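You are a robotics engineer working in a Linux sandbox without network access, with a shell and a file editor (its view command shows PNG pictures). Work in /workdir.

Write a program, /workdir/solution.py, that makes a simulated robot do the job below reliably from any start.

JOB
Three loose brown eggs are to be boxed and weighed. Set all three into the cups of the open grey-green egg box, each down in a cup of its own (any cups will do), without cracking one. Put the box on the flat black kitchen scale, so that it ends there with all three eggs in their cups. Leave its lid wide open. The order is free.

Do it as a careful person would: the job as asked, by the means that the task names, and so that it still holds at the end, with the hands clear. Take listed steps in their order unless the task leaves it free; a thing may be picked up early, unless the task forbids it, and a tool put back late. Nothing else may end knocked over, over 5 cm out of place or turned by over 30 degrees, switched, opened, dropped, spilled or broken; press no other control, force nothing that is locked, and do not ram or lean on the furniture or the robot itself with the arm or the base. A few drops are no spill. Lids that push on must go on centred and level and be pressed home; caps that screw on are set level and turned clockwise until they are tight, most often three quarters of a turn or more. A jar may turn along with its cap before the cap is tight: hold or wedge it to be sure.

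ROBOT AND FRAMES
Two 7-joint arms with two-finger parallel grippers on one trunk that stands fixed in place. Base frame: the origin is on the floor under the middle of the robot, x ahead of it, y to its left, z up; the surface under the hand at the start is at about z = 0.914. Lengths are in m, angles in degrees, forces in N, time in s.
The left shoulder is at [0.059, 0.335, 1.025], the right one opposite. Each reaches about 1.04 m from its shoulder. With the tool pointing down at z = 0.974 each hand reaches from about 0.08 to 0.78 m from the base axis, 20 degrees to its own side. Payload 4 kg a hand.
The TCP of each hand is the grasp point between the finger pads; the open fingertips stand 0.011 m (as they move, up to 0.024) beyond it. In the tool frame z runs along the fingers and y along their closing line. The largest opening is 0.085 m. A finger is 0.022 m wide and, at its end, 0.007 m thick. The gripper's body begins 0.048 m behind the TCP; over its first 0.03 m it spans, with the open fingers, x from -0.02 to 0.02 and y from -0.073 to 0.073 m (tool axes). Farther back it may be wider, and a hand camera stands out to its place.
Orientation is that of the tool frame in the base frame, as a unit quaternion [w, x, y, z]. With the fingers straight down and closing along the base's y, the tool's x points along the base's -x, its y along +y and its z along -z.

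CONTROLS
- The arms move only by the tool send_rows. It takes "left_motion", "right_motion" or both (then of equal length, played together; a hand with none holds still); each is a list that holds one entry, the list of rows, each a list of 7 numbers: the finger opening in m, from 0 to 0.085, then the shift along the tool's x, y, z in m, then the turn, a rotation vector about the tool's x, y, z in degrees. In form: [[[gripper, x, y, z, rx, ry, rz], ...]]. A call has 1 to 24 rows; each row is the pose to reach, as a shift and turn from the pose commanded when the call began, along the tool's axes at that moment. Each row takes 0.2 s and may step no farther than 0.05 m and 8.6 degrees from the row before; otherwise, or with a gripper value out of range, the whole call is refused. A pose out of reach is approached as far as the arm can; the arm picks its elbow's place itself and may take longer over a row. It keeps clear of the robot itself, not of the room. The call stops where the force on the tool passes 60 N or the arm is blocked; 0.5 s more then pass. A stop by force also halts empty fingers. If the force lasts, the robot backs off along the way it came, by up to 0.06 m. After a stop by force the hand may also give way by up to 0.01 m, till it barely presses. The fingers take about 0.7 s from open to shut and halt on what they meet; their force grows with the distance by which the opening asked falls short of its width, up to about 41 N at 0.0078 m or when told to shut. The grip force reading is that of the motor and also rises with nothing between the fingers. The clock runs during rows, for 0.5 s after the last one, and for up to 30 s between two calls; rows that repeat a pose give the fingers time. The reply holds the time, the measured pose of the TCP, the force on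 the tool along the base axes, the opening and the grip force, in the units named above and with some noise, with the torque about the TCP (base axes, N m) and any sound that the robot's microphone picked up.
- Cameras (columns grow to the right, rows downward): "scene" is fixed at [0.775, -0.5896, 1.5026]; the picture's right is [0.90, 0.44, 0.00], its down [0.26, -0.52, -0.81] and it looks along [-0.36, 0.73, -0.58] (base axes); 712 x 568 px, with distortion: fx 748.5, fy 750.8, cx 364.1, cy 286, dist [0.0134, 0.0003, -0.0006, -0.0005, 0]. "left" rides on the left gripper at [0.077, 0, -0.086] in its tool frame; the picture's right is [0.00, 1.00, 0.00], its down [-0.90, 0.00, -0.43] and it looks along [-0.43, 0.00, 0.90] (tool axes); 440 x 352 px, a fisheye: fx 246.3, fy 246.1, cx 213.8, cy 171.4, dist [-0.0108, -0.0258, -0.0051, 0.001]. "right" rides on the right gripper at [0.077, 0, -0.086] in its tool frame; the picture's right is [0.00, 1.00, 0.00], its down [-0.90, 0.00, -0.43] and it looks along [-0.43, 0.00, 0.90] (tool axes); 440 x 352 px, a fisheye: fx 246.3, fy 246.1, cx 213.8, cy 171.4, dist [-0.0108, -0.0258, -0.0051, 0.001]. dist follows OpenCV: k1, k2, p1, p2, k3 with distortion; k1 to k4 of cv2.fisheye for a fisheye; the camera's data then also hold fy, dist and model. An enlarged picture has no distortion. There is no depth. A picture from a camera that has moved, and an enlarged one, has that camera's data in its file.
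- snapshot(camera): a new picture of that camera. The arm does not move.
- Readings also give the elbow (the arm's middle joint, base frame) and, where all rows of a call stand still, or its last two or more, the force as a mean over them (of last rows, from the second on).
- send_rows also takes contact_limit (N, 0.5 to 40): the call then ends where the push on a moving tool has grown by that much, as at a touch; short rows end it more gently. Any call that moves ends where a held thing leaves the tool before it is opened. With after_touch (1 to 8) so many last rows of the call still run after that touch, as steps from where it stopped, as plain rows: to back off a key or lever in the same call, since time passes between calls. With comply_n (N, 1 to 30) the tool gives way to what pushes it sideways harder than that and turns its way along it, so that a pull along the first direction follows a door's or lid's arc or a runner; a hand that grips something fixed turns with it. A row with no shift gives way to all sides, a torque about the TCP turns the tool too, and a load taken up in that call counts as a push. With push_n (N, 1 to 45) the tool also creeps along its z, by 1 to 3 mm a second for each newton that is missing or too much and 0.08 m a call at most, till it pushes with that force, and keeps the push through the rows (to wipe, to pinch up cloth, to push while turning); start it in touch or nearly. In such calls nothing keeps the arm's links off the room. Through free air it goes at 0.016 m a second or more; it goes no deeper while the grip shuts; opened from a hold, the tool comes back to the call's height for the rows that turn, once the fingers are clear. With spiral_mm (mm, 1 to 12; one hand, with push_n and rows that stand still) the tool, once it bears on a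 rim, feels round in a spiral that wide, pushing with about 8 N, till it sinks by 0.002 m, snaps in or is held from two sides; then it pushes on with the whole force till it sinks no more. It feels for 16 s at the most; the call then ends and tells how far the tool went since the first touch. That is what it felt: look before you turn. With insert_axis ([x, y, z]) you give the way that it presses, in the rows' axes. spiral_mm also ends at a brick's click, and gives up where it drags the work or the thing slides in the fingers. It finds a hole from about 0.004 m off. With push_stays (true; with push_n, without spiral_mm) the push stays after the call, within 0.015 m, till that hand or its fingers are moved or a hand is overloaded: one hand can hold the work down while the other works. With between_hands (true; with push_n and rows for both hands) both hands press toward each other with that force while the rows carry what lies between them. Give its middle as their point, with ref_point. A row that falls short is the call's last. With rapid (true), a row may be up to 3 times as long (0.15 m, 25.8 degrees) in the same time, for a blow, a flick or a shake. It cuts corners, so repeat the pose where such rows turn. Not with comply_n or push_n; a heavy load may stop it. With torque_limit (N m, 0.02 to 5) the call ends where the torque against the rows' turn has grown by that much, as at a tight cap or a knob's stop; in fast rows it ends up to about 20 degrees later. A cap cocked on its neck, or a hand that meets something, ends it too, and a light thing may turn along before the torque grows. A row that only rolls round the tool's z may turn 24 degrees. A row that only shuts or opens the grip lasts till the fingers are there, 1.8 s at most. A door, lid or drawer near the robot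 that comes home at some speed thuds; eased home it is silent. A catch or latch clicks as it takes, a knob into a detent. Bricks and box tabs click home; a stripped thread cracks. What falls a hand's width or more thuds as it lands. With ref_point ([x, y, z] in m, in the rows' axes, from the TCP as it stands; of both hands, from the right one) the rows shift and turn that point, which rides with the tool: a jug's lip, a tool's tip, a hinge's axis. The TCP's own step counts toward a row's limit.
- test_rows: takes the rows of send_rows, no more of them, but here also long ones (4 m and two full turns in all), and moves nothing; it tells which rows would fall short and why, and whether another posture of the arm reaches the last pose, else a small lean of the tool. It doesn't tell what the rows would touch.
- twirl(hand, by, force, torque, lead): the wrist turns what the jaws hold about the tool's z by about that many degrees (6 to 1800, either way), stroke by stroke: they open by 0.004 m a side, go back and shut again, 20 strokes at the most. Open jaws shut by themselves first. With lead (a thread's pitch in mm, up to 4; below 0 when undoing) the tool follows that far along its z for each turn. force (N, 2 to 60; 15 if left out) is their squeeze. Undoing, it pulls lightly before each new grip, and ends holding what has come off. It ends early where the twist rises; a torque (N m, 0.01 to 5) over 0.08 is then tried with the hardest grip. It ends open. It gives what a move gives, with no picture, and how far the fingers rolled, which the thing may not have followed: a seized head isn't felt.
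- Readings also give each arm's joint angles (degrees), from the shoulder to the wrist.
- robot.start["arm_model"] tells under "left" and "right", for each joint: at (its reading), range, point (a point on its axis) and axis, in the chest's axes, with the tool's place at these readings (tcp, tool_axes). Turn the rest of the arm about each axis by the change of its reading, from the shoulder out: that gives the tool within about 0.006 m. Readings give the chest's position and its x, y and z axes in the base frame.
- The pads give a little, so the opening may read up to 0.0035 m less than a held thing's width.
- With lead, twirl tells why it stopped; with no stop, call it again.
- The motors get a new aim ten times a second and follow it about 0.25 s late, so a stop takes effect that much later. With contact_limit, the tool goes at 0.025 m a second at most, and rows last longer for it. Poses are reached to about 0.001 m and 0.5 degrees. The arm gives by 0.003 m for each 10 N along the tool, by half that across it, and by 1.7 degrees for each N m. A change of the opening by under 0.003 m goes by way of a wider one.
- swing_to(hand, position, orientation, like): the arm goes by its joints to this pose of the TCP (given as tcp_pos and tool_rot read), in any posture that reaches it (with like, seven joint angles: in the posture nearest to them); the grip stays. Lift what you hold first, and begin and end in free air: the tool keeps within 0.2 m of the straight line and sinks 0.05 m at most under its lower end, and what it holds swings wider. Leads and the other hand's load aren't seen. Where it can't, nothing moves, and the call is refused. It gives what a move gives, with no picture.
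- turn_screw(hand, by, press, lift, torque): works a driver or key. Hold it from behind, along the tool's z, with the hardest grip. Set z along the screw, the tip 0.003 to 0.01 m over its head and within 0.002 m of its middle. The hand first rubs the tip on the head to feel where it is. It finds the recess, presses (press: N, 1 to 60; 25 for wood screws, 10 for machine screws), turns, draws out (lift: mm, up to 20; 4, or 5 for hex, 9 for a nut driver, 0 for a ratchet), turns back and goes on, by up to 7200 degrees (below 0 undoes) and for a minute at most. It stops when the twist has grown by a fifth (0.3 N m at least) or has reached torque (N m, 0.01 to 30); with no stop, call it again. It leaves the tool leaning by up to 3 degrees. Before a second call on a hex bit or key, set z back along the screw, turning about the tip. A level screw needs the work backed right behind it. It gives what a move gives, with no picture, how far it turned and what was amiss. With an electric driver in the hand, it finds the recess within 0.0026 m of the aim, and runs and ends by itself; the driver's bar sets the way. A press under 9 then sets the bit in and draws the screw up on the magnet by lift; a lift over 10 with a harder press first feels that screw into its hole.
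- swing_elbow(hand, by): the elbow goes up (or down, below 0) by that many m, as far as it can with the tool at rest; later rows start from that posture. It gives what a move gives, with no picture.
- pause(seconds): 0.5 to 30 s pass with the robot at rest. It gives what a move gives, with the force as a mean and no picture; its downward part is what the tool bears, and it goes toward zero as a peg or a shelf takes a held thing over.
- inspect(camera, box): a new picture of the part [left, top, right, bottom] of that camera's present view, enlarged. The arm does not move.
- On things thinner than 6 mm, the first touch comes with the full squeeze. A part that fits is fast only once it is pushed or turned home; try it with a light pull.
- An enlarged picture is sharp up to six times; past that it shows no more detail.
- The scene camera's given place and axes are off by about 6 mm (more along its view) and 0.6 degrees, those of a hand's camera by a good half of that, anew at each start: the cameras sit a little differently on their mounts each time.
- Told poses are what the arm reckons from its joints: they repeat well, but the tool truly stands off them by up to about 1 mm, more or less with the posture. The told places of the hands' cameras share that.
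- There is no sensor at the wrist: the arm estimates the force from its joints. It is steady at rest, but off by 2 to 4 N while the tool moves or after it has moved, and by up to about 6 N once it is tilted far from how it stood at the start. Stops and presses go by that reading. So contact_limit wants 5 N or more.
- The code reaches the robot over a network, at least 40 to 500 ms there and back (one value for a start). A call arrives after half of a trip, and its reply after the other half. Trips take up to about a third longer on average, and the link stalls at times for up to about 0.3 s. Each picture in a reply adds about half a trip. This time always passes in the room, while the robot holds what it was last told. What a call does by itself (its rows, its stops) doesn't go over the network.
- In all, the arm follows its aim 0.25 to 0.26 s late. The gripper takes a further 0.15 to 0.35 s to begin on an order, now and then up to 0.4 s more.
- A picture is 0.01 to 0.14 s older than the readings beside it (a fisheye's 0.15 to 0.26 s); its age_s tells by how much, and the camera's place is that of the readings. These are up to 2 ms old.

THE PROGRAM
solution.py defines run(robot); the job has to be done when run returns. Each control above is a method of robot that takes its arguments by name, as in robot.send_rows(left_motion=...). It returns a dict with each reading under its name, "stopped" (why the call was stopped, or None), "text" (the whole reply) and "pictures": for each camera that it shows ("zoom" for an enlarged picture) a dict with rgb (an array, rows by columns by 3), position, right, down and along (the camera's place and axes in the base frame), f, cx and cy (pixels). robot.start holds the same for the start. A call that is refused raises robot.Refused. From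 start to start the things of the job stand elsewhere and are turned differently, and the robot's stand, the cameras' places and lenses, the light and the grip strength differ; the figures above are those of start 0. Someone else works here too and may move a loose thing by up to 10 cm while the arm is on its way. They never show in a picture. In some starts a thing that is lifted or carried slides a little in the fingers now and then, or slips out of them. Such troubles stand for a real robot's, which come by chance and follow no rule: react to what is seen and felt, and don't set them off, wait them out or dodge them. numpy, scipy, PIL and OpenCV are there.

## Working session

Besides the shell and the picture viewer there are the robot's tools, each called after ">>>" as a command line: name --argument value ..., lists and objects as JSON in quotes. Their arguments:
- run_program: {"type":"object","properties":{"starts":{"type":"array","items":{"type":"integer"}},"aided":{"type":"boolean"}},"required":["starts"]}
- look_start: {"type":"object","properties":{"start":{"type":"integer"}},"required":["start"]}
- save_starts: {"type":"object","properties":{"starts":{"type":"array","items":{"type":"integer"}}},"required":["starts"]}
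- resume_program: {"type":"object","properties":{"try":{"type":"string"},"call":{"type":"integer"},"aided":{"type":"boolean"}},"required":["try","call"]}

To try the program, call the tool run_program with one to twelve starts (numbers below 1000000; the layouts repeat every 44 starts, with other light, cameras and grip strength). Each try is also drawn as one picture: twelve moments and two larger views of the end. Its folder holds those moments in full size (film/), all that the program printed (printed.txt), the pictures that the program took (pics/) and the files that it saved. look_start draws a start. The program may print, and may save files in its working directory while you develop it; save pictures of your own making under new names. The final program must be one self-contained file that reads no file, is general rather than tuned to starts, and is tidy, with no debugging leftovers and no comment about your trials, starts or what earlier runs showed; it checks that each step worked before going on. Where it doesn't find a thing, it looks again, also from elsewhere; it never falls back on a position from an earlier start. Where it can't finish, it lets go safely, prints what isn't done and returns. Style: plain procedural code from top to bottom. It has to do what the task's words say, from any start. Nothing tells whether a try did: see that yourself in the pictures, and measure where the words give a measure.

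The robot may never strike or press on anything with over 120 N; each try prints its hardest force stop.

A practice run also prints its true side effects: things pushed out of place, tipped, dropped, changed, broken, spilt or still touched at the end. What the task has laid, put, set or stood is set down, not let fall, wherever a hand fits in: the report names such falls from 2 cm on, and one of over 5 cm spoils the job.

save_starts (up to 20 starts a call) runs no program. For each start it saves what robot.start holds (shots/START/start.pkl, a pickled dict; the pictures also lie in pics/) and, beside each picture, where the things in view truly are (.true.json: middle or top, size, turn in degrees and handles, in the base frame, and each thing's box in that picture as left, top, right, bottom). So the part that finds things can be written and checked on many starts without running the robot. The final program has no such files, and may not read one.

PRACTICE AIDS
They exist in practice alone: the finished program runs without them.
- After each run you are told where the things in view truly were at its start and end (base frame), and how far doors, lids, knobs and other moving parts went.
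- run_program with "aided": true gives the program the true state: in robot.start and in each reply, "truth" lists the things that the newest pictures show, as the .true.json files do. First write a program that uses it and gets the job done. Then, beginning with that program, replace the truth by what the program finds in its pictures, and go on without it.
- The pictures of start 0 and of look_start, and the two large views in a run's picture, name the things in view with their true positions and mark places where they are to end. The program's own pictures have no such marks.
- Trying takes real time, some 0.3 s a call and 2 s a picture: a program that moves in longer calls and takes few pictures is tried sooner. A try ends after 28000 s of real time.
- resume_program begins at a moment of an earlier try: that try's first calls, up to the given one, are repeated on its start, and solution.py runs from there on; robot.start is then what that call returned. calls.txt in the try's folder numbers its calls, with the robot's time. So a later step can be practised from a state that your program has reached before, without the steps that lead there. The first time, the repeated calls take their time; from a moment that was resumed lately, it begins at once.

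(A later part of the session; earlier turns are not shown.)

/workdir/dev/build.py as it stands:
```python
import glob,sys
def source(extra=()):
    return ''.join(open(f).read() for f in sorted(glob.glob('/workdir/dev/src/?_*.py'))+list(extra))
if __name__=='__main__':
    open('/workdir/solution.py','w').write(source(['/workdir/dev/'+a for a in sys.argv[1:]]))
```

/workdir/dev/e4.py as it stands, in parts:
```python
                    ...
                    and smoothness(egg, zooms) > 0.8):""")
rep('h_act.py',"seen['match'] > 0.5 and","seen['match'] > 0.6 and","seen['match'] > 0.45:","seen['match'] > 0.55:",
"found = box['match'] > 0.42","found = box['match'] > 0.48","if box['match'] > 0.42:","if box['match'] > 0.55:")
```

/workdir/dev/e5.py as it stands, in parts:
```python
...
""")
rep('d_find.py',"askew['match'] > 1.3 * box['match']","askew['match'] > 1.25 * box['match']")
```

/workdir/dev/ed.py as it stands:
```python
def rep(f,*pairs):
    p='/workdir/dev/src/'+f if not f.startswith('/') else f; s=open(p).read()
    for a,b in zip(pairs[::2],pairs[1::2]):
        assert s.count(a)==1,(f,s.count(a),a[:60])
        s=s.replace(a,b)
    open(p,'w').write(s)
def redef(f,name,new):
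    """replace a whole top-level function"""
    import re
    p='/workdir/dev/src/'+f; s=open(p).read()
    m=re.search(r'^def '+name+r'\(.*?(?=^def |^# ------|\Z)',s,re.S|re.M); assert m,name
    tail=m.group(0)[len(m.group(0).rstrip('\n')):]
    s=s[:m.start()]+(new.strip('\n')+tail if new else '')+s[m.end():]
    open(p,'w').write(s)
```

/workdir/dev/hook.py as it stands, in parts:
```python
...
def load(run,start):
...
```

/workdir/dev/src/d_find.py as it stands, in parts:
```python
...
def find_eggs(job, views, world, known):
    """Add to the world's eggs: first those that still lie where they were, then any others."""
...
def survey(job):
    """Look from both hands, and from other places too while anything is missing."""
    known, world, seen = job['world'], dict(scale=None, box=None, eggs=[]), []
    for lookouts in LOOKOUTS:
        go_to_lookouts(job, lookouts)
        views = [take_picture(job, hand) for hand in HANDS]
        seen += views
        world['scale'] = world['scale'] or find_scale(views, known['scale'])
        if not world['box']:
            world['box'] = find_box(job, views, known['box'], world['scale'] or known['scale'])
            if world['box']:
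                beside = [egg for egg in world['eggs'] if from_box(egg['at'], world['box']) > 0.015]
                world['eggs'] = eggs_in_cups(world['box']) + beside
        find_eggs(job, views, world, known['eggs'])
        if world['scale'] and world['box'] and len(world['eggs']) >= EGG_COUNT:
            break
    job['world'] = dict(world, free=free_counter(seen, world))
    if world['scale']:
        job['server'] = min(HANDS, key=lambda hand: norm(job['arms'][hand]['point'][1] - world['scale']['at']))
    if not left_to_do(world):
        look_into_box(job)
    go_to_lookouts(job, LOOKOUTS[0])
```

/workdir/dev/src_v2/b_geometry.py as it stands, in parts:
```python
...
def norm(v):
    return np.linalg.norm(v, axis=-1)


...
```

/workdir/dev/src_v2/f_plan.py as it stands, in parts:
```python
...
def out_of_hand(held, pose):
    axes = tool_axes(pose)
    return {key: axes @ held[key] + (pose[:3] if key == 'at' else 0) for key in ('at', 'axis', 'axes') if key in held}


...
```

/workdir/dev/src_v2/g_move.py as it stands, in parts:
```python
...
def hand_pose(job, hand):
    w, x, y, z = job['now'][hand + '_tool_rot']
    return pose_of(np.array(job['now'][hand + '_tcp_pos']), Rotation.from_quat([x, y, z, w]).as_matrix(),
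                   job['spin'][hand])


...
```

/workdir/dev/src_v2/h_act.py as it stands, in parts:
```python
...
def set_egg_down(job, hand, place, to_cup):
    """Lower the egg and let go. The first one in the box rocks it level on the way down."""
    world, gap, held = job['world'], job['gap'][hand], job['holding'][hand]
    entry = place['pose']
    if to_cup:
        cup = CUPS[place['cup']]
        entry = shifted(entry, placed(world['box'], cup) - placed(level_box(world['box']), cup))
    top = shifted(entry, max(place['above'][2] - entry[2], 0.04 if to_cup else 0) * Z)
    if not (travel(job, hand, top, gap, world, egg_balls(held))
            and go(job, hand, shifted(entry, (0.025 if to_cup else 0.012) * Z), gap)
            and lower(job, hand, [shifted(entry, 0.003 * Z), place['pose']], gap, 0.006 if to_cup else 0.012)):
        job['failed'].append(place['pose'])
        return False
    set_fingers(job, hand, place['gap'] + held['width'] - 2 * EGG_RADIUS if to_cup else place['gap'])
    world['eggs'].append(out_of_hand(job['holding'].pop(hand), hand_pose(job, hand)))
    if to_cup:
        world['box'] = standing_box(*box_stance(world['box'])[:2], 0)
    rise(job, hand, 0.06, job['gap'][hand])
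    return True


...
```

```bash
cd /workdir/dev; cat ../runs/041_start83/log.txt | cut -c1-200 | head -60
```

```text
[13 219s] survey (4s) None 
     scale [0.711, 0.229, 0.914] y-1 m0.91 err[6, -1, 0]
     box [0.723, 0.224, 0.932] y-59 t-0 m0.96 err[0, -2, 0] y-0 t-0
     egg [0.728, 0.17, 0.969] ax[-0.1, -0.0, -1.0] m0.89 err[1, -2, 1] 14d cup 2
     egg [0.718, 0.281, 0.97] ax[-0.1, -0.1, -1.0] m0.99 err[1, -1, 3] 25d cup 3
     egg [0.77, 0.195, 0.976] ax[-0.5, -0.7, -0.6] m0.87 err[1, -3, -1] 13d cup None
[13 219s] next_plan (1s) egg left final=False cost 6.0 grip [0.76, 0.19, 0.99, 22.05, 17.25, 215.55] place [0.45, 0.07, 0.95, -3.92, 27.72, 275.55] cup None
[16 227s] look_at_egg (0s) [0.77, 0.195, 0.976] ax[-0.7, -0.5, -0.5] m0.82 err[0, -2, 0] 23d
[19 234s] lower (0s) True off [-0.2, 0.2, 0.3] gap 59.2 F 0.1 w [-2.6, -2.1, 1.0]
[25 244s] grip_egg (0s) True gap 40.9 F 17.9 w [-0.9, -1.8, 0.9]
[26 246s] take_egg (0s) egg left final=False cost 2.1 grip [0.77, 0.19, 0.99, 21.64, 17.77, 219.4] place [0.45, 0.07, 0.95, -4.57, 27.62, 279.4] cup None
[28 250s] look_at_held_egg (0s) True [0.45, 0.074, 0.97] ax[0.1, -1.0, -0.3] m0.00 err[0, -2, 2] 30d in hand [-2.3, -0.1, 15.4] gap 40.9 F 17.9 w [-1.4, -0.4, -0.1]
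[28 250s] carry_egg (0s) ([0.451, 0.068, 0.951, -4.575, 27.624, 279.403], None) box [0.723, 0.224, 0.932] y-59 t-0 m0.96 err[0, -2, 0] y-0 t-0
[31 256s]    STOP stopped in row 4 (left hand): the force on the tool changed by as much
[31 256s] drive (0s) short [-0.0, -0.0, 0.005, 0.057, -0.006, 0.124]
[31 256s] lower (0s) True off [-0.2, -0.4, 5.3] gap 40.9 F 17.5 w [-2.3, -1.3, 1.2]
[33 259s] set_egg_down (0s) True
[39 268s] survey (4s) None 
     scale [0.711, 0.229, 0.914] y-1 m0.91 err[6, -1, 0]
     box [0.721, 0.222, 0.932] y-59 t-0 m0.83 err[-2, -4, 0] y-0 t-0
     egg [0.726, 0.169, 0.97] ax[-0.0, -0.0, -1.0] m1.00 err[-1, -2, 1] 13d cup 2
     egg [0.717, 0.281, 0.968] ax[-0.0, -0.0, -1.0] m0.99 err[0, -1, 0] 24d cup 3
     egg [0.45, 0.073, 0.941] ax[0.1, -1.0, -0.3] m0.00 err[6, 13, 7] 38d cup None
[39 268s] next_plan (0s) egg left final=True cost 2.4 grip [0.45, 0.08, 0.95, 3.01, -27.84, 276.17] place [0.66, 0.25, 0.99, 39.95, 23.58, 210.55] cup 0
[42 282s] look_at_egg (0s) [0.444, 0.064, 0.94] ax[0.1, -1.0, -0.3] m0.98 err[0, 4, 5] 37d
[45 289s] lower (0s) True off [-0.8, 0.5, -0.9] gap 59.2 F 0.0 w [-0.5, -2.2, -0.1]
[50 296s] grip_egg (0s) True gap 40.9 F 14.9 w [-0.4, -0.8, 0.1]
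[51 298s] take_egg (0s) egg left final=True cost 0.7 grip [0.44, 0.07, 0.95, 2.84, -27.86, 275.82] place [0.66, 0.25, 0.99, 39.1, 23.08, 210.55] cup 0
[53 302s] look_at_held_egg (0s) True [0.677, 0.251, 1.04] ax[-0.0, -0.0, -1.0] m0.00 err[0, -2, 5] 4d in hand [2.8, 0.7, 15.4] gap 40.9 F 14.3 w [-0.1, -0.6, -1.0]
[53 302s] look_at_box (0s) True m0.80 s1.17
[53 302s] carry_egg (0s) ([0.664, 0.248, 0.99, 39.081, 23.184, 210.677], np.int64(0)) box [0.722, 0.224, 0.932] y-59 t-0 m0.80 err[-1, -2, 0] y-0 t-0
[56 308s] lower (0s) True off [0.4, -0.1, -0.1] gap 40.9 F 14.6 w [-0.1, -0.7, 1.1]
[58 312s] set_egg_down (0s) True
[68 332s] survey (3s) None 
     scale [0.711, 0.229, 0.914] y-1 m0.91 err[6, -1, 0]
     box [0.723, 0.223, 0.932] y-59 t-0 m0.95 err[0, -3, 0] y-0 t-0
     egg [0.675, 0.256, 0.97] ax[0.0, -0.1, -1.0] m0.99 err[0, -2, 2] 6d cup 0
     egg [0.728, 0.17, 0.969] ax[-0.1, -0.0, -1.0] m0.99 err[1, -1, 0] 13d cup 2
     egg [0.719, 0.281, 0.97] ax[-0.1, -0.1, -1.0] m0.99 err[1, -2, 2] 23d cup 3
```

```bash
cd /workdir/dev; python - <<'E'
from ed import *
rep('h_act.py',"""    world['eggs'].append(out_of_hand(job['holding'].pop(hand), hand_pose(job, hand)))
""","""    world['eggs'].append(dict(out_of_hand(job['holding'].pop(hand), hand_pose(job, hand)), may_roll=not to_cup))
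""")
rep('d_find.py',"find_eggs(job, views, world, known['eggs'])","find_eggs(job, views, world, [egg for egg in known['eggs'] if not egg.get('may_roll')])")
E
python - <<'E'
import glob,pickle,numpy as np
for d in sorted(glob.glob('/workdir/runs/01[2-8]_*')):
    try: f=open(glob.glob(d+'/**/log.pkl',recursive=True)[0],'rb')
    except IndexError: continue
    L=[]
    while True:
        try: L.append(pickle.load(f))
        except EOFError: break
    sc=np.array([t['top'] for n,k,r in L for t in r.get('truth',[]) if t['name']=='kitchen scale pan'])
    out=[]; first=None; grip=None
    for i,(n,k,r) in enumerate(L):
        if grip is None and max(r.get('left_grasp_force',0),r.get('right_grasp_force',0))>4: grip=i; break
        for t in r.get('truth',[]):
            if t['name']=='egg box':
                c=np.array(t['centre'])
                if first is not None and np.linalg.norm(c-first)>0.01: out.append((i,round(float(np.linalg.norm(c-first)),3)))
                first=c
    if len(sc): print(d[14:].replace('_start',':'),np.round(1000*np.ptp(sc,axis=0).max(),1),out or '',end=' | ')
E
```

```text
014:27 0.0 [(33, 0.069)] | 014:40 0.0  | 014:45 0.0  | 014:46 0.0  | 014:48 0.0 [(17, 0.073), (18, 0.011)] | 014:49 0.0  | 014:50 0.0  | 014:51 0.0  | 014:52 0.0  | 014:53 0.0  | 014:54 0.0  | 014:55 0.0  | 015:56 0.0  | 015:57 0.0  | 015:58 0.0  | 015:59 0.0  | 015:60 0.0  | 015:61 0.0 [(17, 0.056)] | 015:62 0.0  | 015:63 0.0  | 015:64 0.0  | 015:65 0.0  | 015:66 0.0  | 015:67 0.0  | 017:68 0.0  | 017:69 0.0  | 017:70 0.0  | 017:71 0.0  | 017:72 0.0  | 017:73 0.0 [(18, 0.062)] | 017:74 0.0  | 017:75 0.0  | 017:76 0.0  | 017:77 0.0  | 017:78 0.0  | 017:79 0.0  | 018:80 0.0  | 018:81 0.0  | 018:82 0.0  | 018:83 0.0  | 018:84 0.0  | 018:85 0.0  | 018:86 0.0 [(18, 0.066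)] | 018:87 0.0  | 
```

```bash
cd /workdir/dev; python build.py log.py
```

```text
(no output)
```

>>> run_program --starts '[88,89,90,91,92,93,94,95,96,97,98,99]' --aided true

```text
start 88: the program ran to its end; ended at 242 s after 119 calls; force stops 0; side effects: none; picture: runs/042_start88/film.png
truly, at the start (base frame, m): egg middle [0.518, -0.094, 0.934], turned 111.0 degrees; egg box middle [0.696, -0.039, 0.943], turned 74.0 degrees; egg middle [0.534, 0.113, 0.933], turned 66.0 degrees; egg middle [0.386, -0.197, 0.933], turned -9.0 degrees; kitchen scale pan top [0.673, 0.23, 0.932], turned -90.0 degrees; tea towel middle [0.399, 0.31, 0.917], its own corners [[0.304, 0.172, 0.915], [0.31, 0.171, 0.917], [0.31, 0.181, 0.918], [0.307, 0.182, 0.919]], 26% lying open; kitchen scale tare button middle [0.569, 0.175, 0.933], slid to -0.0 (shut 0.0, open 0.002); egg box lid middle [0.587, -0.007, 0.935], turned to 150.0 degrees (shut 0.0, open 150.0); kitchen scale middle [0.655, 0.23, 0.923], turned -90.0 degrees
truly, at the end (base frame, m): egg middle [0.664, 0.285, 0.963], turned -143.0 degrees; egg box middle [0.674, 0.23, 0.949], turned -106.0 degrees; egg middle [0.684, 0.175, 0.962], turned 108.0 degrees; egg middle [0.711, 0.273, 0.962], turned 131.0 degrees; kitchen scale pan top [0.673, 0.23, 0.932], turned -90.0 degrees; kitchen scale tare button middle [0.569, 0.175, 0.933], slid to -0.0 (shut 0.0, open 0.002); tea towel middle [0.399, 0.31, 0.917], its own corners [[0.304, 0.172, 0.915], [0.31, 0.171, 0.917], [0.31, 0.181, 0.918], [0.307, 0.182, 0.919]], 26% lying open
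truly, parts that move: kitchen scale tare button slides from 0 (shut) to 2 (open) mm: -0 at the start, -0 to -0 on the way, -0 at the end; egg box lid turns from 0 (shut) to 150 (open) degrees: 150 at the start, 150 to 150 on the way, 150 at the end; tomato ketchup bottle flip lid turns from 0 (shut) to 150 (open) degrees: -0 at the start, -0 to -0 on the way, -0 at the end; dial turns from 0 (shut) to 355 (open) degrees: 0 at the start, 0 to 0 on the way, 0 at the end
The box is on the scale with all three eggs in their cups.

start 89: the program ran to its end; ended at 241 s after 117 calls; force stops 0; side effects: none; picture: runs/042_start89/film.png
truly, at the start (base frame, m): egg middle [0.365, 0.102, 0.933], turned -96.0 degrees; egg box middle [0.376, -0.248, 0.943], turned 121.0 degrees; egg middle [0.537, -0.16, 0.941], turned 122.0 degrees; egg middle [0.593, -0.344, 0.933], turned -157.0 degrees; kitchen scale pan top [0.673, 0.18, 0.932], turned -90.0 degrees; kitchen scale tare button middle [0.569, 0.125, 0.933], slid to -0.0 (shut 0.0, open 0.002); egg box lid middle [0.278, -0.307, 0.935], turned to 150.0 degrees (shut 0.0, open 150.0); tea towel middle [0.399, 0.26, 0.917], its own corners [[0.304, 0.122, 0.915], [0.31, 0.121, 0.917], [0.31, 0.131, 0.918], [0.307, 0.132, 0.919]], 26% lying open; raw chicken nugget middle [0.6, -0.62, 0.933], turned -89.0 degrees; kitchen scale middle [0.655, 0.18, 0.923], turned -90.0 degrees; raw chicken nugget middle [0.642, -0.586, 0.933], turned 94.0 degrees; skimmer middle [0.715, -0.435, 0.923], turned 1.0 degrees; raw chicken nugget middle [0.69, -0.586, 0.933], turned -87.0 degrees; raw chicken nugget middle [0.642, -0.655, 0.933], turned -93.0 degrees; dinner plate middle [0.665, -0.62, 0.926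], turned -90.0 degrees; raw chicken nugget middle [0.69, -0.655, 0.932], turned 87.0 degrees
truly, at the end (base frame, m): egg middle [0.621, 0.149, 0.963], turned -46.0 degrees; egg box middle [0.669, 0.18, 0.949], turned -121.0 degrees; egg middle [0.69, 0.167, 0.964], turned 157.0 degrees; egg middle [0.673, 0.237, 0.962], turned -136.0 degrees; kitchen scale pan top [0.673, 0.18, 0.932], turned -90.0 degrees; tea towel middle [0.399, 0.26, 0.917], its own corners [[0.304, 0.122, 0.915], [0.31, 0.121, 0.917], [0.31, 0.131, 0.918], [0.307, 0.132, 0.919]], 26% lying open; kitchen scale tare button middle [0.569, 0.125, 0.933], slid to -0.0 (shut 0.0, open 0.002)
truly, parts that move: kitchen scale tare button slides from 0 (shut) to 2 (open) mm: -0 at the start, -0 to -0 on the way, -0 at the end; egg box lid turns from 0 (shut) to 150 (open) degrees: 150 at the start, 150 to 150 on the way, 150 at the end; dial turns from 0 (shut) to 355 (open) degrees: 0 at the start, 0 to 0 on the way, 0 at the end
The box is on the scale with all three eggs in their cups.

start 90: the program ran to its end; ended at 300 s after 147 calls; force stops 0; side effects: none; picture: runs/042_start90/film.png
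truly, at the start (base frame, m): egg middle [0.766, -0.08, 0.933], turned 106.0 degrees; egg box middle [0.541, -0.067, 0.943], turned 12.0 degrees; egg middle [0.438, -0.187, 0.941], turned 175.0 degrees; egg middle [0.691, -0.252, 0.933], turned -10.0 degrees; kitchen scale pan top [0.723, 0.18, 0.932], turned -90.0 degrees; egg box lid middle [0.517, 0.044, 0.935], turned to 150.0 degrees (shut 0.0, open 150.0); tea towel middle [0.449, 0.26, 0.917], its own corners [[0.354, 0.122, 0.915], [0.36, 0.121, 0.917], [0.36, 0.131, 0.918], [0.357, 0.132, 0.919]], 26% lying open; kitchen scale tare button middle [0.619, 0.125, 0.933], slid to -0.0 (shut 0.0, open 0.002); kitchen scale middle [0.705, 0.18, 0.923], turned -90.0 degrees
truly, at the end (base frame, m): egg middle [0.735, 0.235, 0.963], turned -106.0 degrees; egg box middle [0.719, 0.181, 0.949], turned -134.0 degrees; egg middle [0.665, 0.164, 0.963], turned -144.0 degrees; egg middle [0.703, 0.129, 0.963], turned 91.0 degrees; kitchen scale pan top [0.723, 0.18, 0.932], turned -90.0 degrees; tea towel middle [0.449, 0.26, 0.917], its own corners [[0.354, 0.122, 0.915], [0.36, 0.121, 0.917], [0.36, 0.131, 0.918], [0.357, 0.132, 0.919]], 26% lying open; kitchen scale tare button middle [0.619, 0.125, 0.933], slid to -0.0 (shut 0.0, open 0.002)
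truly, parts that move: egg box lid turns from 0 (shut) to 150 (open) degrees: 150 at the start, 150 to 150 on the way, 150 at the end; kitchen scale tare button slides from 0 (shut) to 2 (open) mm: -0 at the start, -0 to -0 on the way, -0 at the end; tomato ketchup bottle flip lid turns from 0 (shut) to 150 (open) degrees: -0 at the start, -0 to -0 on the way, -0 at the end; dial turns from 0 (shut) to 355 (open) degrees: 0 at the start, 0 to 0 on the way, 0 at the end
The box is on the scale with all three eggs in their cups.

start 91: the program ran to its end; ended at 284 s after 177 calls; force stops 0; side effects: none; picture: runs/042_start91/film.png
truly, at the start (base frame, m): egg middle [0.751, 0.122, 0.933], turned 151.0 degrees; egg box middle [0.498, -0.124, 0.943], turned -6.0 degrees; egg middle [0.342, -0.002, 0.941], turned -176.0 degrees; egg middle [0.492, -0.409, 0.933], turned 137.0 degrees; kitchen scale pan top [0.723, 0.23, 0.932], turned -90.0 degrees; trivet middle [0.49, 0.62, 0.923], turned -90.0 degrees; egg box lid middle [0.509, -0.011, 0.935], turned to 150.0 degrees (shut 0.0, open 150.0); tea towel middle [0.449, 0.31, 0.917], its own corners [[0.354, 0.172, 0.915], [0.36, 0.171, 0.917], [0.36, 0.181, 0.918], [0.357, 0.182, 0.919]], 26% lying open
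truly, at the end (base frame, m): egg middle [0.724, 0.172, 0.963], turned -117.0 degrees; egg box middle [0.721, 0.229, 0.949], turned -60.0 degrees; egg middle [0.674, 0.26, 0.963], turned -130.0 degrees; egg middle [0.718, 0.285, 0.963], turned -153.0 degrees; kitchen scale pan top [0.723, 0.23, 0.932], turned -90.0 degrees; tea towel middle [0.449, 0.31, 0.917], its own corners [[0.354, 0.172, 0.915], [0.36, 0.171, 0.917], [0.36, 0.181, 0.918], [0.357, 0.182, 0.919]], 26% lying open; kitchen scale tare button middle [0.619, 0.175, 0.933], slid to -0.0 (shut 0.0, open 0.002)
truly, parts that move: egg box lid turns from 0 (shut) to 150 (open) degrees: 150 at the start, 150 to 150 on the way, 150 at the end; kitchen scale tare button slides from 0 (shut) to 2 (open) mm: -0 at the start, -0 to -0 on the way, -0 at the end
The box is on the scale with all three eggs in their cups.

start 92: the program ran to its end; ended at 194 s after 117 calls; force stops 0; side effects: none; picture: runs/042_start92/film.png
truly, at the start (base frame, m): egg middle [0.349, 0.145, 0.933], turned -150.0 degrees; egg box middle [0.437, -0.094, 0.943], turned 173.0 degrees; egg middle [0.646, 0.044, 0.941], turned -3.0 degrees; egg middle [0.479, -0.471, 0.933], turned -170.0 degrees; kitchen scale pan top [0.723, 0.23, 0.932], turned -90.0 degrees; egg box lid middle [0.423, -0.207, 0.935], turned to 150.0 degrees (shut 0.0, open 150.0); tea towel middle [0.449, 0.31, 0.917], its own corners [[0.354, 0.172, 0.915], [0.36, 0.171, 0.917], [0.36, 0.181, 0.918], [0.357, 0.182, 0.919]], 26% lying open; kitchen scale tare button middle [0.619, 0.175, 0.933], slid to -0.0 (shut 0.0, open 0.002)
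truly, at the end (base frame, m): egg middle [0.668, 0.214, 0.963], turned -57.0 degrees; egg box middle [0.72, 0.232, 0.949], turned -135.0 degrees; egg middle [0.704, 0.18, 0.963], turned 14.0 degrees; egg middle [0.739, 0.287, 0.963], turned -135.0 degrees; kitchen scale pan top [0.723, 0.23, 0.932], turned -90.0 degrees; tea towel middle [0.449, 0.31, 0.917], its own corners [[0.354, 0.172, 0.915], [0.36, 0.171, 0.917], [0.36, 0.181, 0.918], [0.357, 0.182, 0.919]], 26% lying open; kitchen scale tare button middle [0.619, 0.175, 0.933], slid to -0.0 (shut 0.0, open 0.002)
truly, parts that move: egg box lid turns from 0 (shut) to 150 (open) degrees: 150 at the start, 150 to 150 on the way, 150 at the end; kitchen scale tare button slides from 0 (shut) to 2 (open) mm: -0 at the start, -0 to -0 on the way, -0 at the end; left cupboard door turns from 0 (shut) to 108 (open) degrees: 0 at the start, 0 to 0 on the way, 0 at the end
The box is on the scale with all three eggs in their cups.

start 93: the program ran to its end; ended at 232 s after 145 calls; force stops 0; side effects: none; picture: runs/042_start93/film.png
truly, at the start (base frame, m): egg middle [0.494, -0.012, 0.933], turned -22.0 degrees; egg box middle [0.567, -0.29, 0.943], turned -97.0 degrees; egg middle [0.688, 0.072, 0.941], turned 18.0 degrees; egg middle [0.479, -0.063, 0.933], turned -161.0 degrees; kitchen scale pan top [0.773, 0.23, 0.932], turned -90.0 degrees; egg box lid middle [0.68, -0.303, 0.935], turned to 150.0 degrees (shut 0.0, open 150.0); tea towel middle [0.499, 0.31, 0.917], its own corners [[0.404, 0.172, 0.915], [0.41, 0.171, 0.917], [0.41, 0.181, 0.918], [0.407, 0.182, 0.919]], 26% lying open; kitchen scale tare button middle [0.669, 0.175, 0.933], slid to -0.0 (shut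 0.0, open 0.002)
truly, at the end (base frame, m): egg middle [0.792, 0.285, 0.963], turned 15.0 degrees; egg box middle [0.769, 0.234, 0.949], turned -89.0 degrees; egg middle [0.742, 0.286, 0.964], turned 41.0 degrees; egg middle [0.745, 0.184, 0.963], turned 149.0 degrees; kitchen scale pan top [0.773, 0.23, 0.932], turned -90.0 degrees; tea towel middle [0.499, 0.31, 0.917], its own corners [[0.404, 0.172, 0.915], [0.41, 0.171, 0.917], [0.41, 0.181, 0.918], [0.407, 0.182, 0.919]], 26% lying open
truly, parts that move: egg box lid turns from 0 (shut) to 150 (open) degrees: 150 at the start, 150 to 150 on the way, 150 at the end; kitchen scale tare button slides from 0 (shut) to 2 (open) mm: -0 at the start, -0 to -0 on the way, -0 at the end
The box is on the scale with all three eggs in their cups.

start 94: the program ran to its end; ended at 283 s after 168 calls; force stops 0; side effects: none; picture: runs/042_start94/film.png
truly, at the start (base frame, m): egg middle [0.745, 0.111, 0.933], turned 37.0 degrees; egg box middle [0.634, -0.183, 0.943], turned -85.0 degrees; egg middle [0.594, 0.1, 0.941], turned 104.0 degrees; egg middle [0.516, -0.239, 0.933], turned -74.0 degrees; kitchen scale pan top [0.773, 0.23, 0.932], turned -90.0 degrees; trivet middle [0.54, 0.62, 0.923], turned -90.0 degrees; tea towel middle [0.499, 0.31, 0.917], its own corners [[0.404, 0.172, 0.915], [0.41, 0.171, 0.917], [0.41, 0.181, 0.918], [0.407, 0.183, 0.919]], 26% lying open; egg box lid middle [0.747, -0.173, 0.935], turned to 150.0 degrees (shut 0.0, open 150.0)
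truly, at the end (base frame, m): egg middle [0.809, 0.186, 0.963], turned 11.0 degrees; egg box middle [0.77, 0.226, 0.949], turned -74.0 degrees; egg middle [0.759, 0.172, 0.963], turned 104.0 degrees; egg middle [0.733, 0.269, 0.963], turned 74.0 degrees; kitchen scale pan top [0.773, 0.23, 0.932], turned -90.0 degrees; tea towel middle [0.499, 0.31, 0.917], its own corners [[0.404, 0.172, 0.915], [0.41, 0.171, 0.917], [0.41, 0.181, 0.918], [0.407, 0.183, 0.919]], 26% lying open
truly, parts that move: egg box lid turns from 0 (shut) to 150 (open) degrees: 150 at the start, 150 to 150 on the way, 150 at the end; kitchen scale tare button slides from 0 (shut) to 2 (open) mm: -0 at the start, -0 to -0 on the way, -0 at the end; dial turns from 0 (shut) to 355 (open) degrees: 0 at the start, 0 to 0 on the way, 0 at the end; left cupboard door turns from 0 (shut) to 108 (open) degrees: 0 at the start, 0 to 0 on the way, 0 at the end
The box is on the scale with all three eggs in their cups.

start 95: the program ran to its end; ended at 200 s after 120 calls; force stops 0; side effects: none; picture: runs/042_start95/film.png
truly, at the start (base frame, m): egg middle [0.606, -0.044, 0.933], turned 156.0 degrees; egg box middle [0.415, -0.064, 0.943], turned 155.0 degrees; egg middle [0.557, 0.061, 0.941], turned -17.0 degrees; egg middle [0.433, -0.361, 0.933], turned -67.0 degrees; kitchen scale pan top [0.723, 0.28, 0.932], turned -90.0 degrees; egg box lid middle [0.367, -0.167, 0.935], turned to 150.0 degrees (shut 0.0, open 150.0); kitchen scale tare button middle [0.619, 0.225, 0.933], slid to -0.0 (shut 0.0, open 0.002); tea towel middle [0.449, 0.36, 0.917], its own corners [[0.354, 0.222, 0.915], [0.36, 0.221, 0.917], [0.36, 0.231, 0.918], [0.357, 0.232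, 0.919]], 26% lying open; skimmer middle [0.765, -0.335, 0.923], turned 1.0 degrees; kitchen scale middle [0.705, 0.28, 0.923], turned -90.0 degrees; raw chicken nugget middle [0.692, -0.486, 0.933], turned 94.0 degrees; raw chicken nugget middle [0.65, -0.52, 0.933], turned -89.0 degrees
truly, at the end (base frame, m): egg middle [0.667, 0.248, 0.963], turned -60.0 degrees; egg box middle [0.715, 0.279, 0.949], turned -121.0 degrees; egg middle [0.71, 0.223, 0.963], turned -52.0 degrees; egg middle [0.72, 0.336, 0.963], turned 99.0 degrees; kitchen scale pan top [0.723, 0.28, 0.932], turned -90.0 degrees
truly, parts that move: egg box lid turns from 0 (shut) to 150 (open) degrees: 150 at the start, 150 to 150 on the way, 150 at the end; kitchen scale tare button slides from 0 (shut) to 2 (open) mm: -0 at the start, -0 to -0 on the way, -0 at the end; dial turns from 0 (shut) to 355 (open) degrees: 0 at the start, 0 to 0 on the way, 0 at the end
The box is on the scale with all three eggs in their cups.

start 96: the program ran to its end; ended at 323 s after 168 calls; force stops 0; side effects: none; picture: runs/042_start96/film.png
truly, at the start (base frame, m): egg middle [0.354, 0.103, 0.933], turned -95.0 degrees; egg box middle [0.594, -0.275, 0.943], turned -145.0 degrees; egg middle [0.447, -0.129, 0.941], turned -66.0 degrees; egg middle [0.464, -0.483, 0.933], turned -92.0 degrees; kitchen scale pan top [0.723, 0.18, 0.932], turned -90.0 degrees; tea towel middle [0.449, 0.26, 0.917], its own corners [[0.354, 0.122, 0.915], [0.36, 0.121, 0.917], [0.36, 0.131, 0.918], [0.357, 0.132, 0.919]], 26% lying open; kitchen scale tare button middle [0.619, 0.125, 0.933], slid to -0.0 (shut 0.0, open 0.002); kitchen scale middle [0.705, 0.18, 0.923], turned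 -90.0 degrees; egg box lid middle [0.659, -0.368, 0.935], turned to 150.0 degrees (shut 0.0, open 150.0)
truly, at the end (base frame, m): egg middle [0.684, 0.14, 0.963], turned -46.0 degrees; egg box middle [0.722, 0.183, 0.949], turned -106.0 degrees; egg middle [0.713, 0.238, 0.963], turned -47.0 degrees; egg middle [0.733, 0.129, 0.963], turned 119.0 degrees; kitchen scale pan top [0.723, 0.18, 0.932], turned -90.0 degrees; tea towel middle [0.449, 0.26, 0.917], its own corners [[0.354, 0.122, 0.915], [0.36, 0.121, 0.917], [0.36, 0.131, 0.918], [0.357, 0.132, 0.919]], 26% lying open; kitchen scale tare button middle [0.619, 0.125, 0.933], slid to -0.0 (shut 0.0, open 0.002)
truly, parts that move: kitchen scale tare button slides from 0 (shut) to 2 (open) mm: -0 at the start, -0 to -0 on the way, -0 at the end; egg box lid turns from 0 (shut) to 150 (open) degrees: 150 at the start, 150 to 150 on the way, 150 at the end
The box is on the scale with all three eggs in their cups.

start 97: the program ran to its end; ended at 224 s after 120 calls; force stops 0; side effects: none; picture: runs/042_start97/film.png
truly, at the start (base frame, m): egg middle [0.404, 0.041, 0.933], turned 16.0 degrees; egg box middle [0.701, 0.036, 0.943], turned -121.0 degrees; egg middle [0.399, -0.016, 0.941], turned 176.0 degrees; egg middle [0.409, -0.107, 0.933], turned -71.0 degrees; kitchen scale pan top [0.723, 0.28, 0.932], turned -90.0 degrees; tea towel middle [0.449, 0.36, 0.917], its own corners [[0.354, 0.222, 0.915], [0.36, 0.221, 0.917], [0.36, 0.231, 0.918], [0.357, 0.232, 0.919]], 26% lying open; kitchen scale tare button middle [0.619, 0.225, 0.933], slid to -0.0 (shut 0.0, open 0.002); kitchen scale middle [0.705, 0.28, 0.923], turned -90.0 degrees
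truly, at the end (base frame, m): egg middle [0.683, 0.236, 0.963], turned -11.0 degrees; egg box middle [0.719, 0.281, 0.949], turned -104.0 degrees; egg middle [0.731, 0.227, 0.963], turned -34.0 degrees; egg middle [0.709, 0.337, 0.963], turned 75.0 degrees; kitchen scale pan top [0.723, 0.28, 0.932], turned -90.0 degrees
truly, parts that move: kitchen scale tare button slides from 0 (shut) to 2 (open) mm: -0 at the start, -0 to -0 on the way, -0 at the end; egg box lid turns from 0 (shut) to 150 (open) degrees: 150 at the start, 150 to 150 on the way, 150 at the end; tomato ketchup bottle flip lid turns from 0 (shut) to 150 (open) degrees: -0 at the start, -0 to -0 on the way, -0 at the end; dial turns from 0 (shut) to 355 (open) degrees: 0 at the start, 0 to 0 on the way, 0 at the end
The box is on the scale with all three eggs in their cups.

start 98: the program ran to its end; ended at 237 s after 143 calls; force stops 0; side effects: none; picture: runs/042_start98/film.png
truly, at the start (base frame, m): egg middle [0.61, -0.045, 0.933], turned -26.0 degrees; egg box middle [0.369, -0.123, 0.943], turned -170.0 degrees; egg middle [0.363, 0.008, 0.941], turned 162.0 degrees; egg middle [0.462, -0.349, 0.933], turned -27.0 degrees; kitchen scale pan top [0.673, 0.23, 0.932], turned -90.0 degrees; egg box lid middle [0.389, -0.235, 0.935], turned to 150.0 degrees (shut 0.0, open 150.0); kitchen scale tare button middle [0.569, 0.175, 0.933], slid to -0.0 (shut 0.0, open 0.002); tea towel middle [0.399, 0.31, 0.917], its own corners [[0.304, 0.172, 0.915], [0.31, 0.171, 0.917], [0.31, 0.181, 0.918], [0.307, 0.182, 0.919]], 26% lying open; kitchen scale middle [0.655, 0.23, 0.923], turned -90.0 degrees; skimmer middle [0.715, -0.385, 0.923], turned 1.0 degrees
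truly, at the end (base frame, m): egg middle [0.661, 0.284, 0.962], turned 55.0 degrees; egg box middle [0.672, 0.229, 0.949], turned -105.0 degrees; egg middle [0.634, 0.187, 0.963], turned -160.0 degrees; egg middle [0.71, 0.272, 0.962], turned 162.0 degrees; kitchen scale pan top [0.673, 0.23, 0.932], turned -90.0 degrees; kitchen scale tare button middle [0.569, 0.175, 0.933], slid to -0.0 (shut 0.0, open 0.002); tea towel middle [0.399, 0.31, 0.917], its own corners [[0.304, 0.172, 0.915], [0.31, 0.171, 0.917], [0.31, 0.181, 0.918], [0.307, 0.182, 0.919]], 26% lying open
truly, parts that move: egg box lid turns from 0 (shut) to 150 (open) degrees: 150 at the start, 150 to 150 on the way, 150 at the end; kitchen scale tare button slides from 0 (shut) to 2 (open) mm: -0 at the start, -0 to -0 on the way, -0 at the end; tomato ketchup bottle flip lid turns from 0 (shut) to 150 (open) degrees: -0 at the start, -0 to -0 on the way, -0 at the end; dial turns from 0 (shut) to 355 (open) degrees: 0 at the start, 0 to 0 on the way, 0 at the end
The box is on the scale with all three eggs in their cups.

start 99: the program ran to its end; ended at 200 s after 118 calls; force stops 0; side effects: none; picture: runs/042_start99/film.png
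truly, at the start (base frame, m): egg middle [0.604, 0.148, 0.933], turned 158.0 degrees; egg box middle [0.653, -0.135, 0.943], turned -180.0 degrees; egg middle [0.658, 0.107, 0.941], turned 85.0 degrees; egg middle [0.565, -0.307, 0.933], turned -72.0 degrees; kitchen scale pan top [0.723, 0.28, 0.932], turned -90.0 degrees; trivet middle [0.49, 0.67, 0.923], turned -90.0 degrees; tea towel middle [0.449, 0.36, 0.917], its own corners [[0.354, 0.222, 0.915], [0.36, 0.221, 0.917], [0.36, 0.231, 0.918], [0.357, 0.232, 0.919]], 26% lying open; egg box lid middle [0.653, -0.249, 0.935], turned to 150.0 degrees (shut 0.0, open 150.0)
truly, at the end (base frame, m): egg middle [0.744, 0.335, 0.963], turned -83.0 degrees; egg box middle [0.724, 0.281, 0.949], turned -135.0 degrees; egg middle [0.706, 0.228, 0.963], turned 87.0 degrees; egg middle [0.67, 0.265, 0.963], turned 123.0 degrees; kitchen scale pan top [0.723, 0.28, 0.932], turned -90.0 degrees
truly, parts that move: egg box lid turns from 0 (shut) to 150 (open) degrees: 150 at the start, 150 to 150 on the way, 150 at the end; kitchen scale tare button slides from 0 (shut) to 2 (open) mm: -0 at the start, -0 to -0 on the way, -0 at the end; dial turns from 0 (shut) to 355 (open) degrees: 0 at the start, 0 to 0 on the way, 0 at the end
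The box is on the scale with all three eggs in their cups.
```

```bash
cd /workdir/dev; python summ.py 42; cat falls.py | head -30
```

```text
88 |16:Bl1.2 |38:El2.4 |64:El5.7 |89:El5.3 survey10
89 |16:Bl1.2 |37:El2.6 |62:El2.7 |88:El3.3 survey10
90 |16:Bl1.7 |38:El2.3 |64:El3.0 |89:Er~0.9 |116:El2.9 survey10
91 |18:El~7.6 |47:Bl1.9 |68:El2.2 |94:El2.8 |120:Er~0.4 |147:El3.2 survey10
92 |16:Bl1.6 |37:El3.1 |62:El5.8 |88:El3.7 survey10
93 |16:Br~3.7 stop |39:Bl2.8 survey10 |64:El2.2 |91:El1.9 |116:El3.7 survey10
94 |16:Br~2.1 |37:Bl2.8 |58:El2.5 |85:El4.8 |110:El~5.7 survey9 |137:El3.2 survey10
95 |16:Bl1.2 |37:El4.8 |64:El2.8 |91:El4.1 survey10
96 |16:Br~0.8 stop |37:Bl1.4 |58:El2.1 |83:El2.9 |108:Er~0.8 survey10 |137:El2.9 survey10
97 |16:Bl4.0 stop |37:El2.1 |62:El2.4 |89:El4.8 survey11
98 |15:Bl1.4 stop |36:El3.8 |61:El2.0 |86:Er~0.9 |113:El3.2 survey11
99 |16:Bl4.3 |37:El3.1 |62:El3.9 |89:El3.9 survey10
import sys,glob,pickle,numpy as np
def calls(d):
    f=open(glob.glob(d+'/**/log.pkl',recursive=True)[0],'rb'); L=[]
    while True:
        try: L.append(pickle.load(f))
        except EOFError: return L
if __name__=='__main__':
  for d in sorted(glob.glob(f'/workdir/runs/{int(sys.argv[1]):03d}_*')):
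    L=calls(d); out=[]
    for i in range(1,len(L)-1):
        n,kw,r=L[i]
        if n=='send_rows' and 'contact_limit' in kw and 'left_motion' in kw and r['left_grasp_force']>3 and r['left_finger_gap']>0.035 and r['left_tcp_pos'][2]>0.97 and 'contact_limit' not in L[i+1][1]:
            p=np.array(r['left_tcp_pos']); E=lambda r:min((t for t in r['truth'] if t['name']=='egg'),key=lambda t:np.linalg.norm(t['centre']-p))
            a,b=E(r),E(L[i+2][2]); out.append(f"{i}:{1000*(a['centre'][2]-b['centre'][2]):.0f}mm(xy{1000*np.linalg.norm(np.subtract(a['centre'],b['centre'])[:2]):.0f},t{a['tilt']}>{b['tilt']})")
    print(d.split('start')[1],' '.join(out))
```

```bash
cd /workdir/dev; python falls.py 42 | sed 's/([^)]*)//g' | tr '\n' ';'; echo; for d in ../runs/042_*; do echo -n "${d##*start}: "; grep grip_egg $d/log.txt | sed 's/.*gap \([0-9.]*\) F \([0-9.]*\).*/\1\/\2/' | tr '\n' ' '; grep look_at_held_egg $d/log.txt | sed 's/.*in hand \[.*, .*, \([0-9.-]*\)\] gap.*/z\1/' | tr '\n' ' '; echo; done; grep -h -A4 "survey" ../runs/042_*/log.txt | grep "egg" | grep -v "cup None" | sed 's/.* m\([0-9.]*\) .*/\1/' | sort -n | head -8 | tr '\n' ' '
```

```text
88 56:12mm 81:11mm 107:13mm;89 54:15mm 80:14mm 105:16mm;90 56:15mm 81:17mm 135:14mm;91 86:15mm 112:16mm 165:13mm;92 54:12mm 80:12mm 105:17mm;93 81:14mm 108:14mm 133:16mm;94 77:12mm 102:17mm 156:13mm;95 55:12mm 82:13mm 108:17mm;96 75:14mm 100:19mm 156:14mm;97 54:12mm 81:15mm 107:19mm;98 53:12mm 78:17mm 130:15mm;99 54:14mm 81:11mm 106:16mm;
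88: 40.0/11.8 41.1/14.7 40.8/15.7 z13.5 z16.6 z14.1 
89: 40.7/11.2 40.3/10.4 41.4/17.6 z11.7 z12.8 z16.0 
90: 40.8/17.6 40.8/17.9 40.8/14.2 40.3/15.0 z13.1 z16.9 z13.5 z13.1 
91: 48.2/8.2 41.0/8.8 40.3/10.9 39.6/6.2 40.0/5.8 z13.0 z12.6 z16.9 z12.9 z13.4 
92: 40.8/13.2 41.5/16.3 40.8/10.8 z13.0 z14.8 z16.4 
93: 40.4/5.7 40.8/7.0 41.3/6.8 z13.0 z13.3 z16.1 
94: 40.4/11.2 41.6/17.6 41.6/17.2 40.0/10.0 z15.3 z17.3 z16.4 z13.2 
95: 40.4/7.7 40.8/10.7 41.3/9.1 z14.9 z12.1 z16.6 
96: 40.7/14.9 41.0/18.3 40.3/11.0 40.3/14.0 z12.6 z14.3 z13.7 z13.7 
97: 40.9/10.6 40.3/9.1 40.9/13.0 z14.2 z12.6 z14.8 
98: 39.5/5.8 39.9/8.8 40.3/8.9 40.3/8.6 z13.3 z13.7 z14.3 z13.6 
99: 40.7/16.4 40.7/15.8 41.1/16.9 z12.3 z16.5 z17.0 
0.94 0.98 0.98 0.98 0.98 0.98 0.98 0.98 
```

View /workdir/runs/042_start94/film.png

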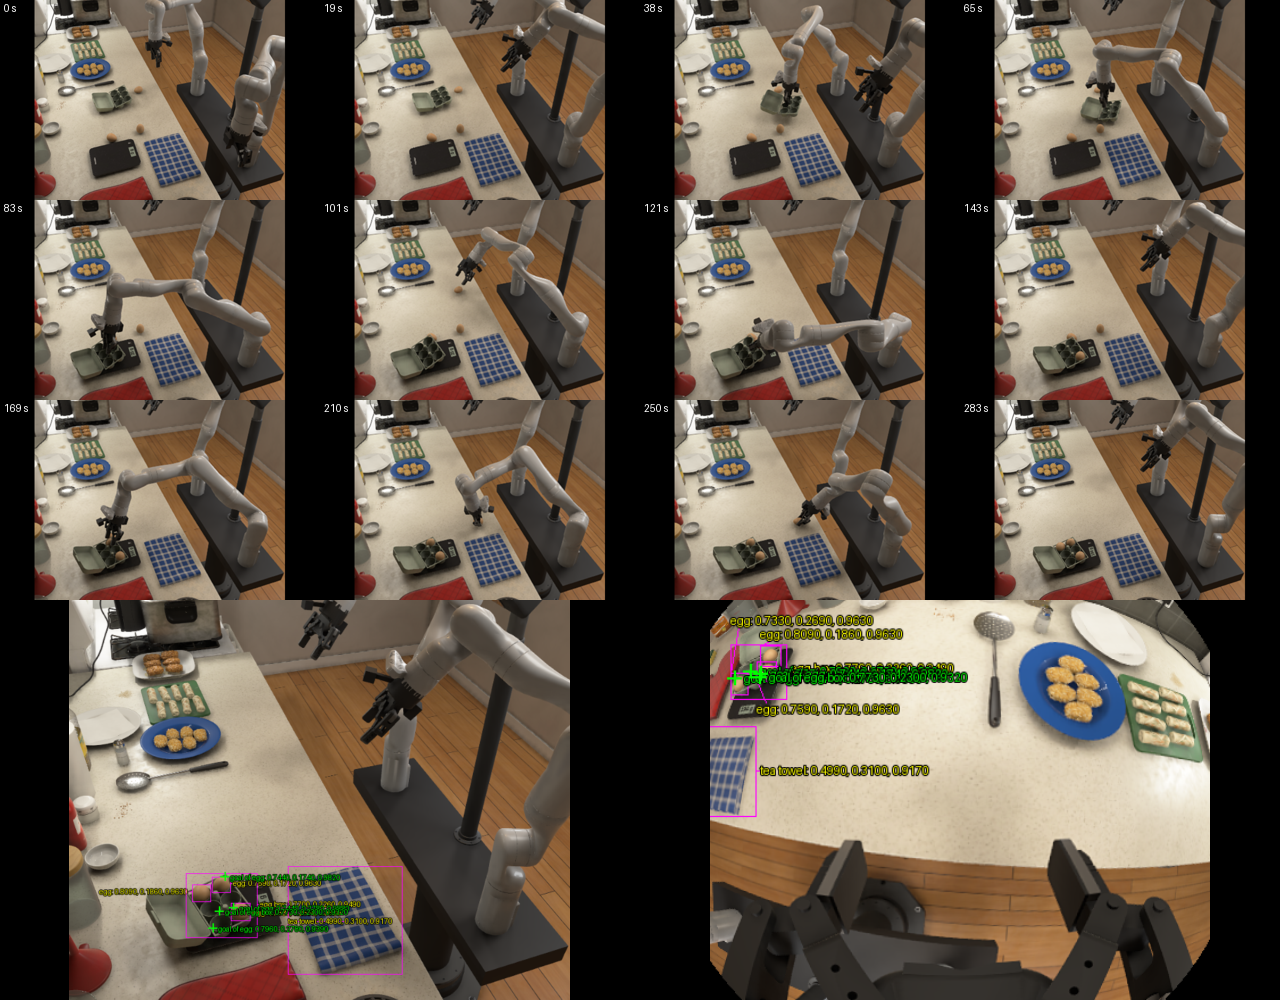

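```bash
cd /workdir/dev; python build.py; python - <<'E'
import ast,collections
src=open('/workdir/solution.py').read(); t=ast.parse(src)
loads=collections.Counter(n.id for n in ast.walk(t) if isinstance(n,ast.Name) and isinstance(n.ctx,ast.Load))
for n in t.body:
    names=[n.name] if isinstance(n,ast.FunctionDef) else [m.id for x in getattr(n,'targets',[]) for m in ast.walk(x) if isinstance(m,ast.Name)] if isinstance(n,ast.Assign) else [a.asname or a.name for a in n.names] if isinstance(n,(ast.Import,ast.ImportFrom)) else []
    for k in names:
        if not loads[k]: print('unused',k)
    if isinstance(n,ast.FunctionDef):
        L={m.id for m in ast.walk(n) if isinstance(m,ast.Name) and isinstance(m.ctx,ast.Load)}
        S={m.id for m in ast.walk(n) if isinstance(m,ast.Name) and isinstance(m.ctx,ast.Store)}|{a.arg for m in ast.walk(n) if isinstance(m,ast.arguments) for a in m.args}
        if S-L-{'_'}: print(n.name,'unused locals',S-L-{'_'})
for i,l in enumerate(src.split('\n'),1):
    if len(l)>120: print(i,len(l),l.strip()[:70])
print(len(src.split('\n')),len(src))
E
```

```text
finger_outline unused locals {'view'}
cup_outline unused locals {'view'}
unused run
195 123 links = np.vstack([finger[-9:], grid((-0.012, 0.017), (0.02, 0.075), (
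238 127 return dict(thing, at=thing['at'] + change[:3], **{key: rotation @ thi
317 121 light = cv2.GaussianBlur(np.float32(picture['rgb'][..., 1]), (0, 0), 0
605 123 seeds = [at for _, at in sorted((seed for view in views for seed in eg
926 121 axes = box['axes'] @ about(closing, lean) @ np.column_stack([np.cross(
1099 123 if min(from_box(egg['at'], world['box']), norm(egg['at'] - world['scal
1485 122 print(f"Not done: {'; '.join(missing)}." if missing else 'The box is o
1486 71682
```

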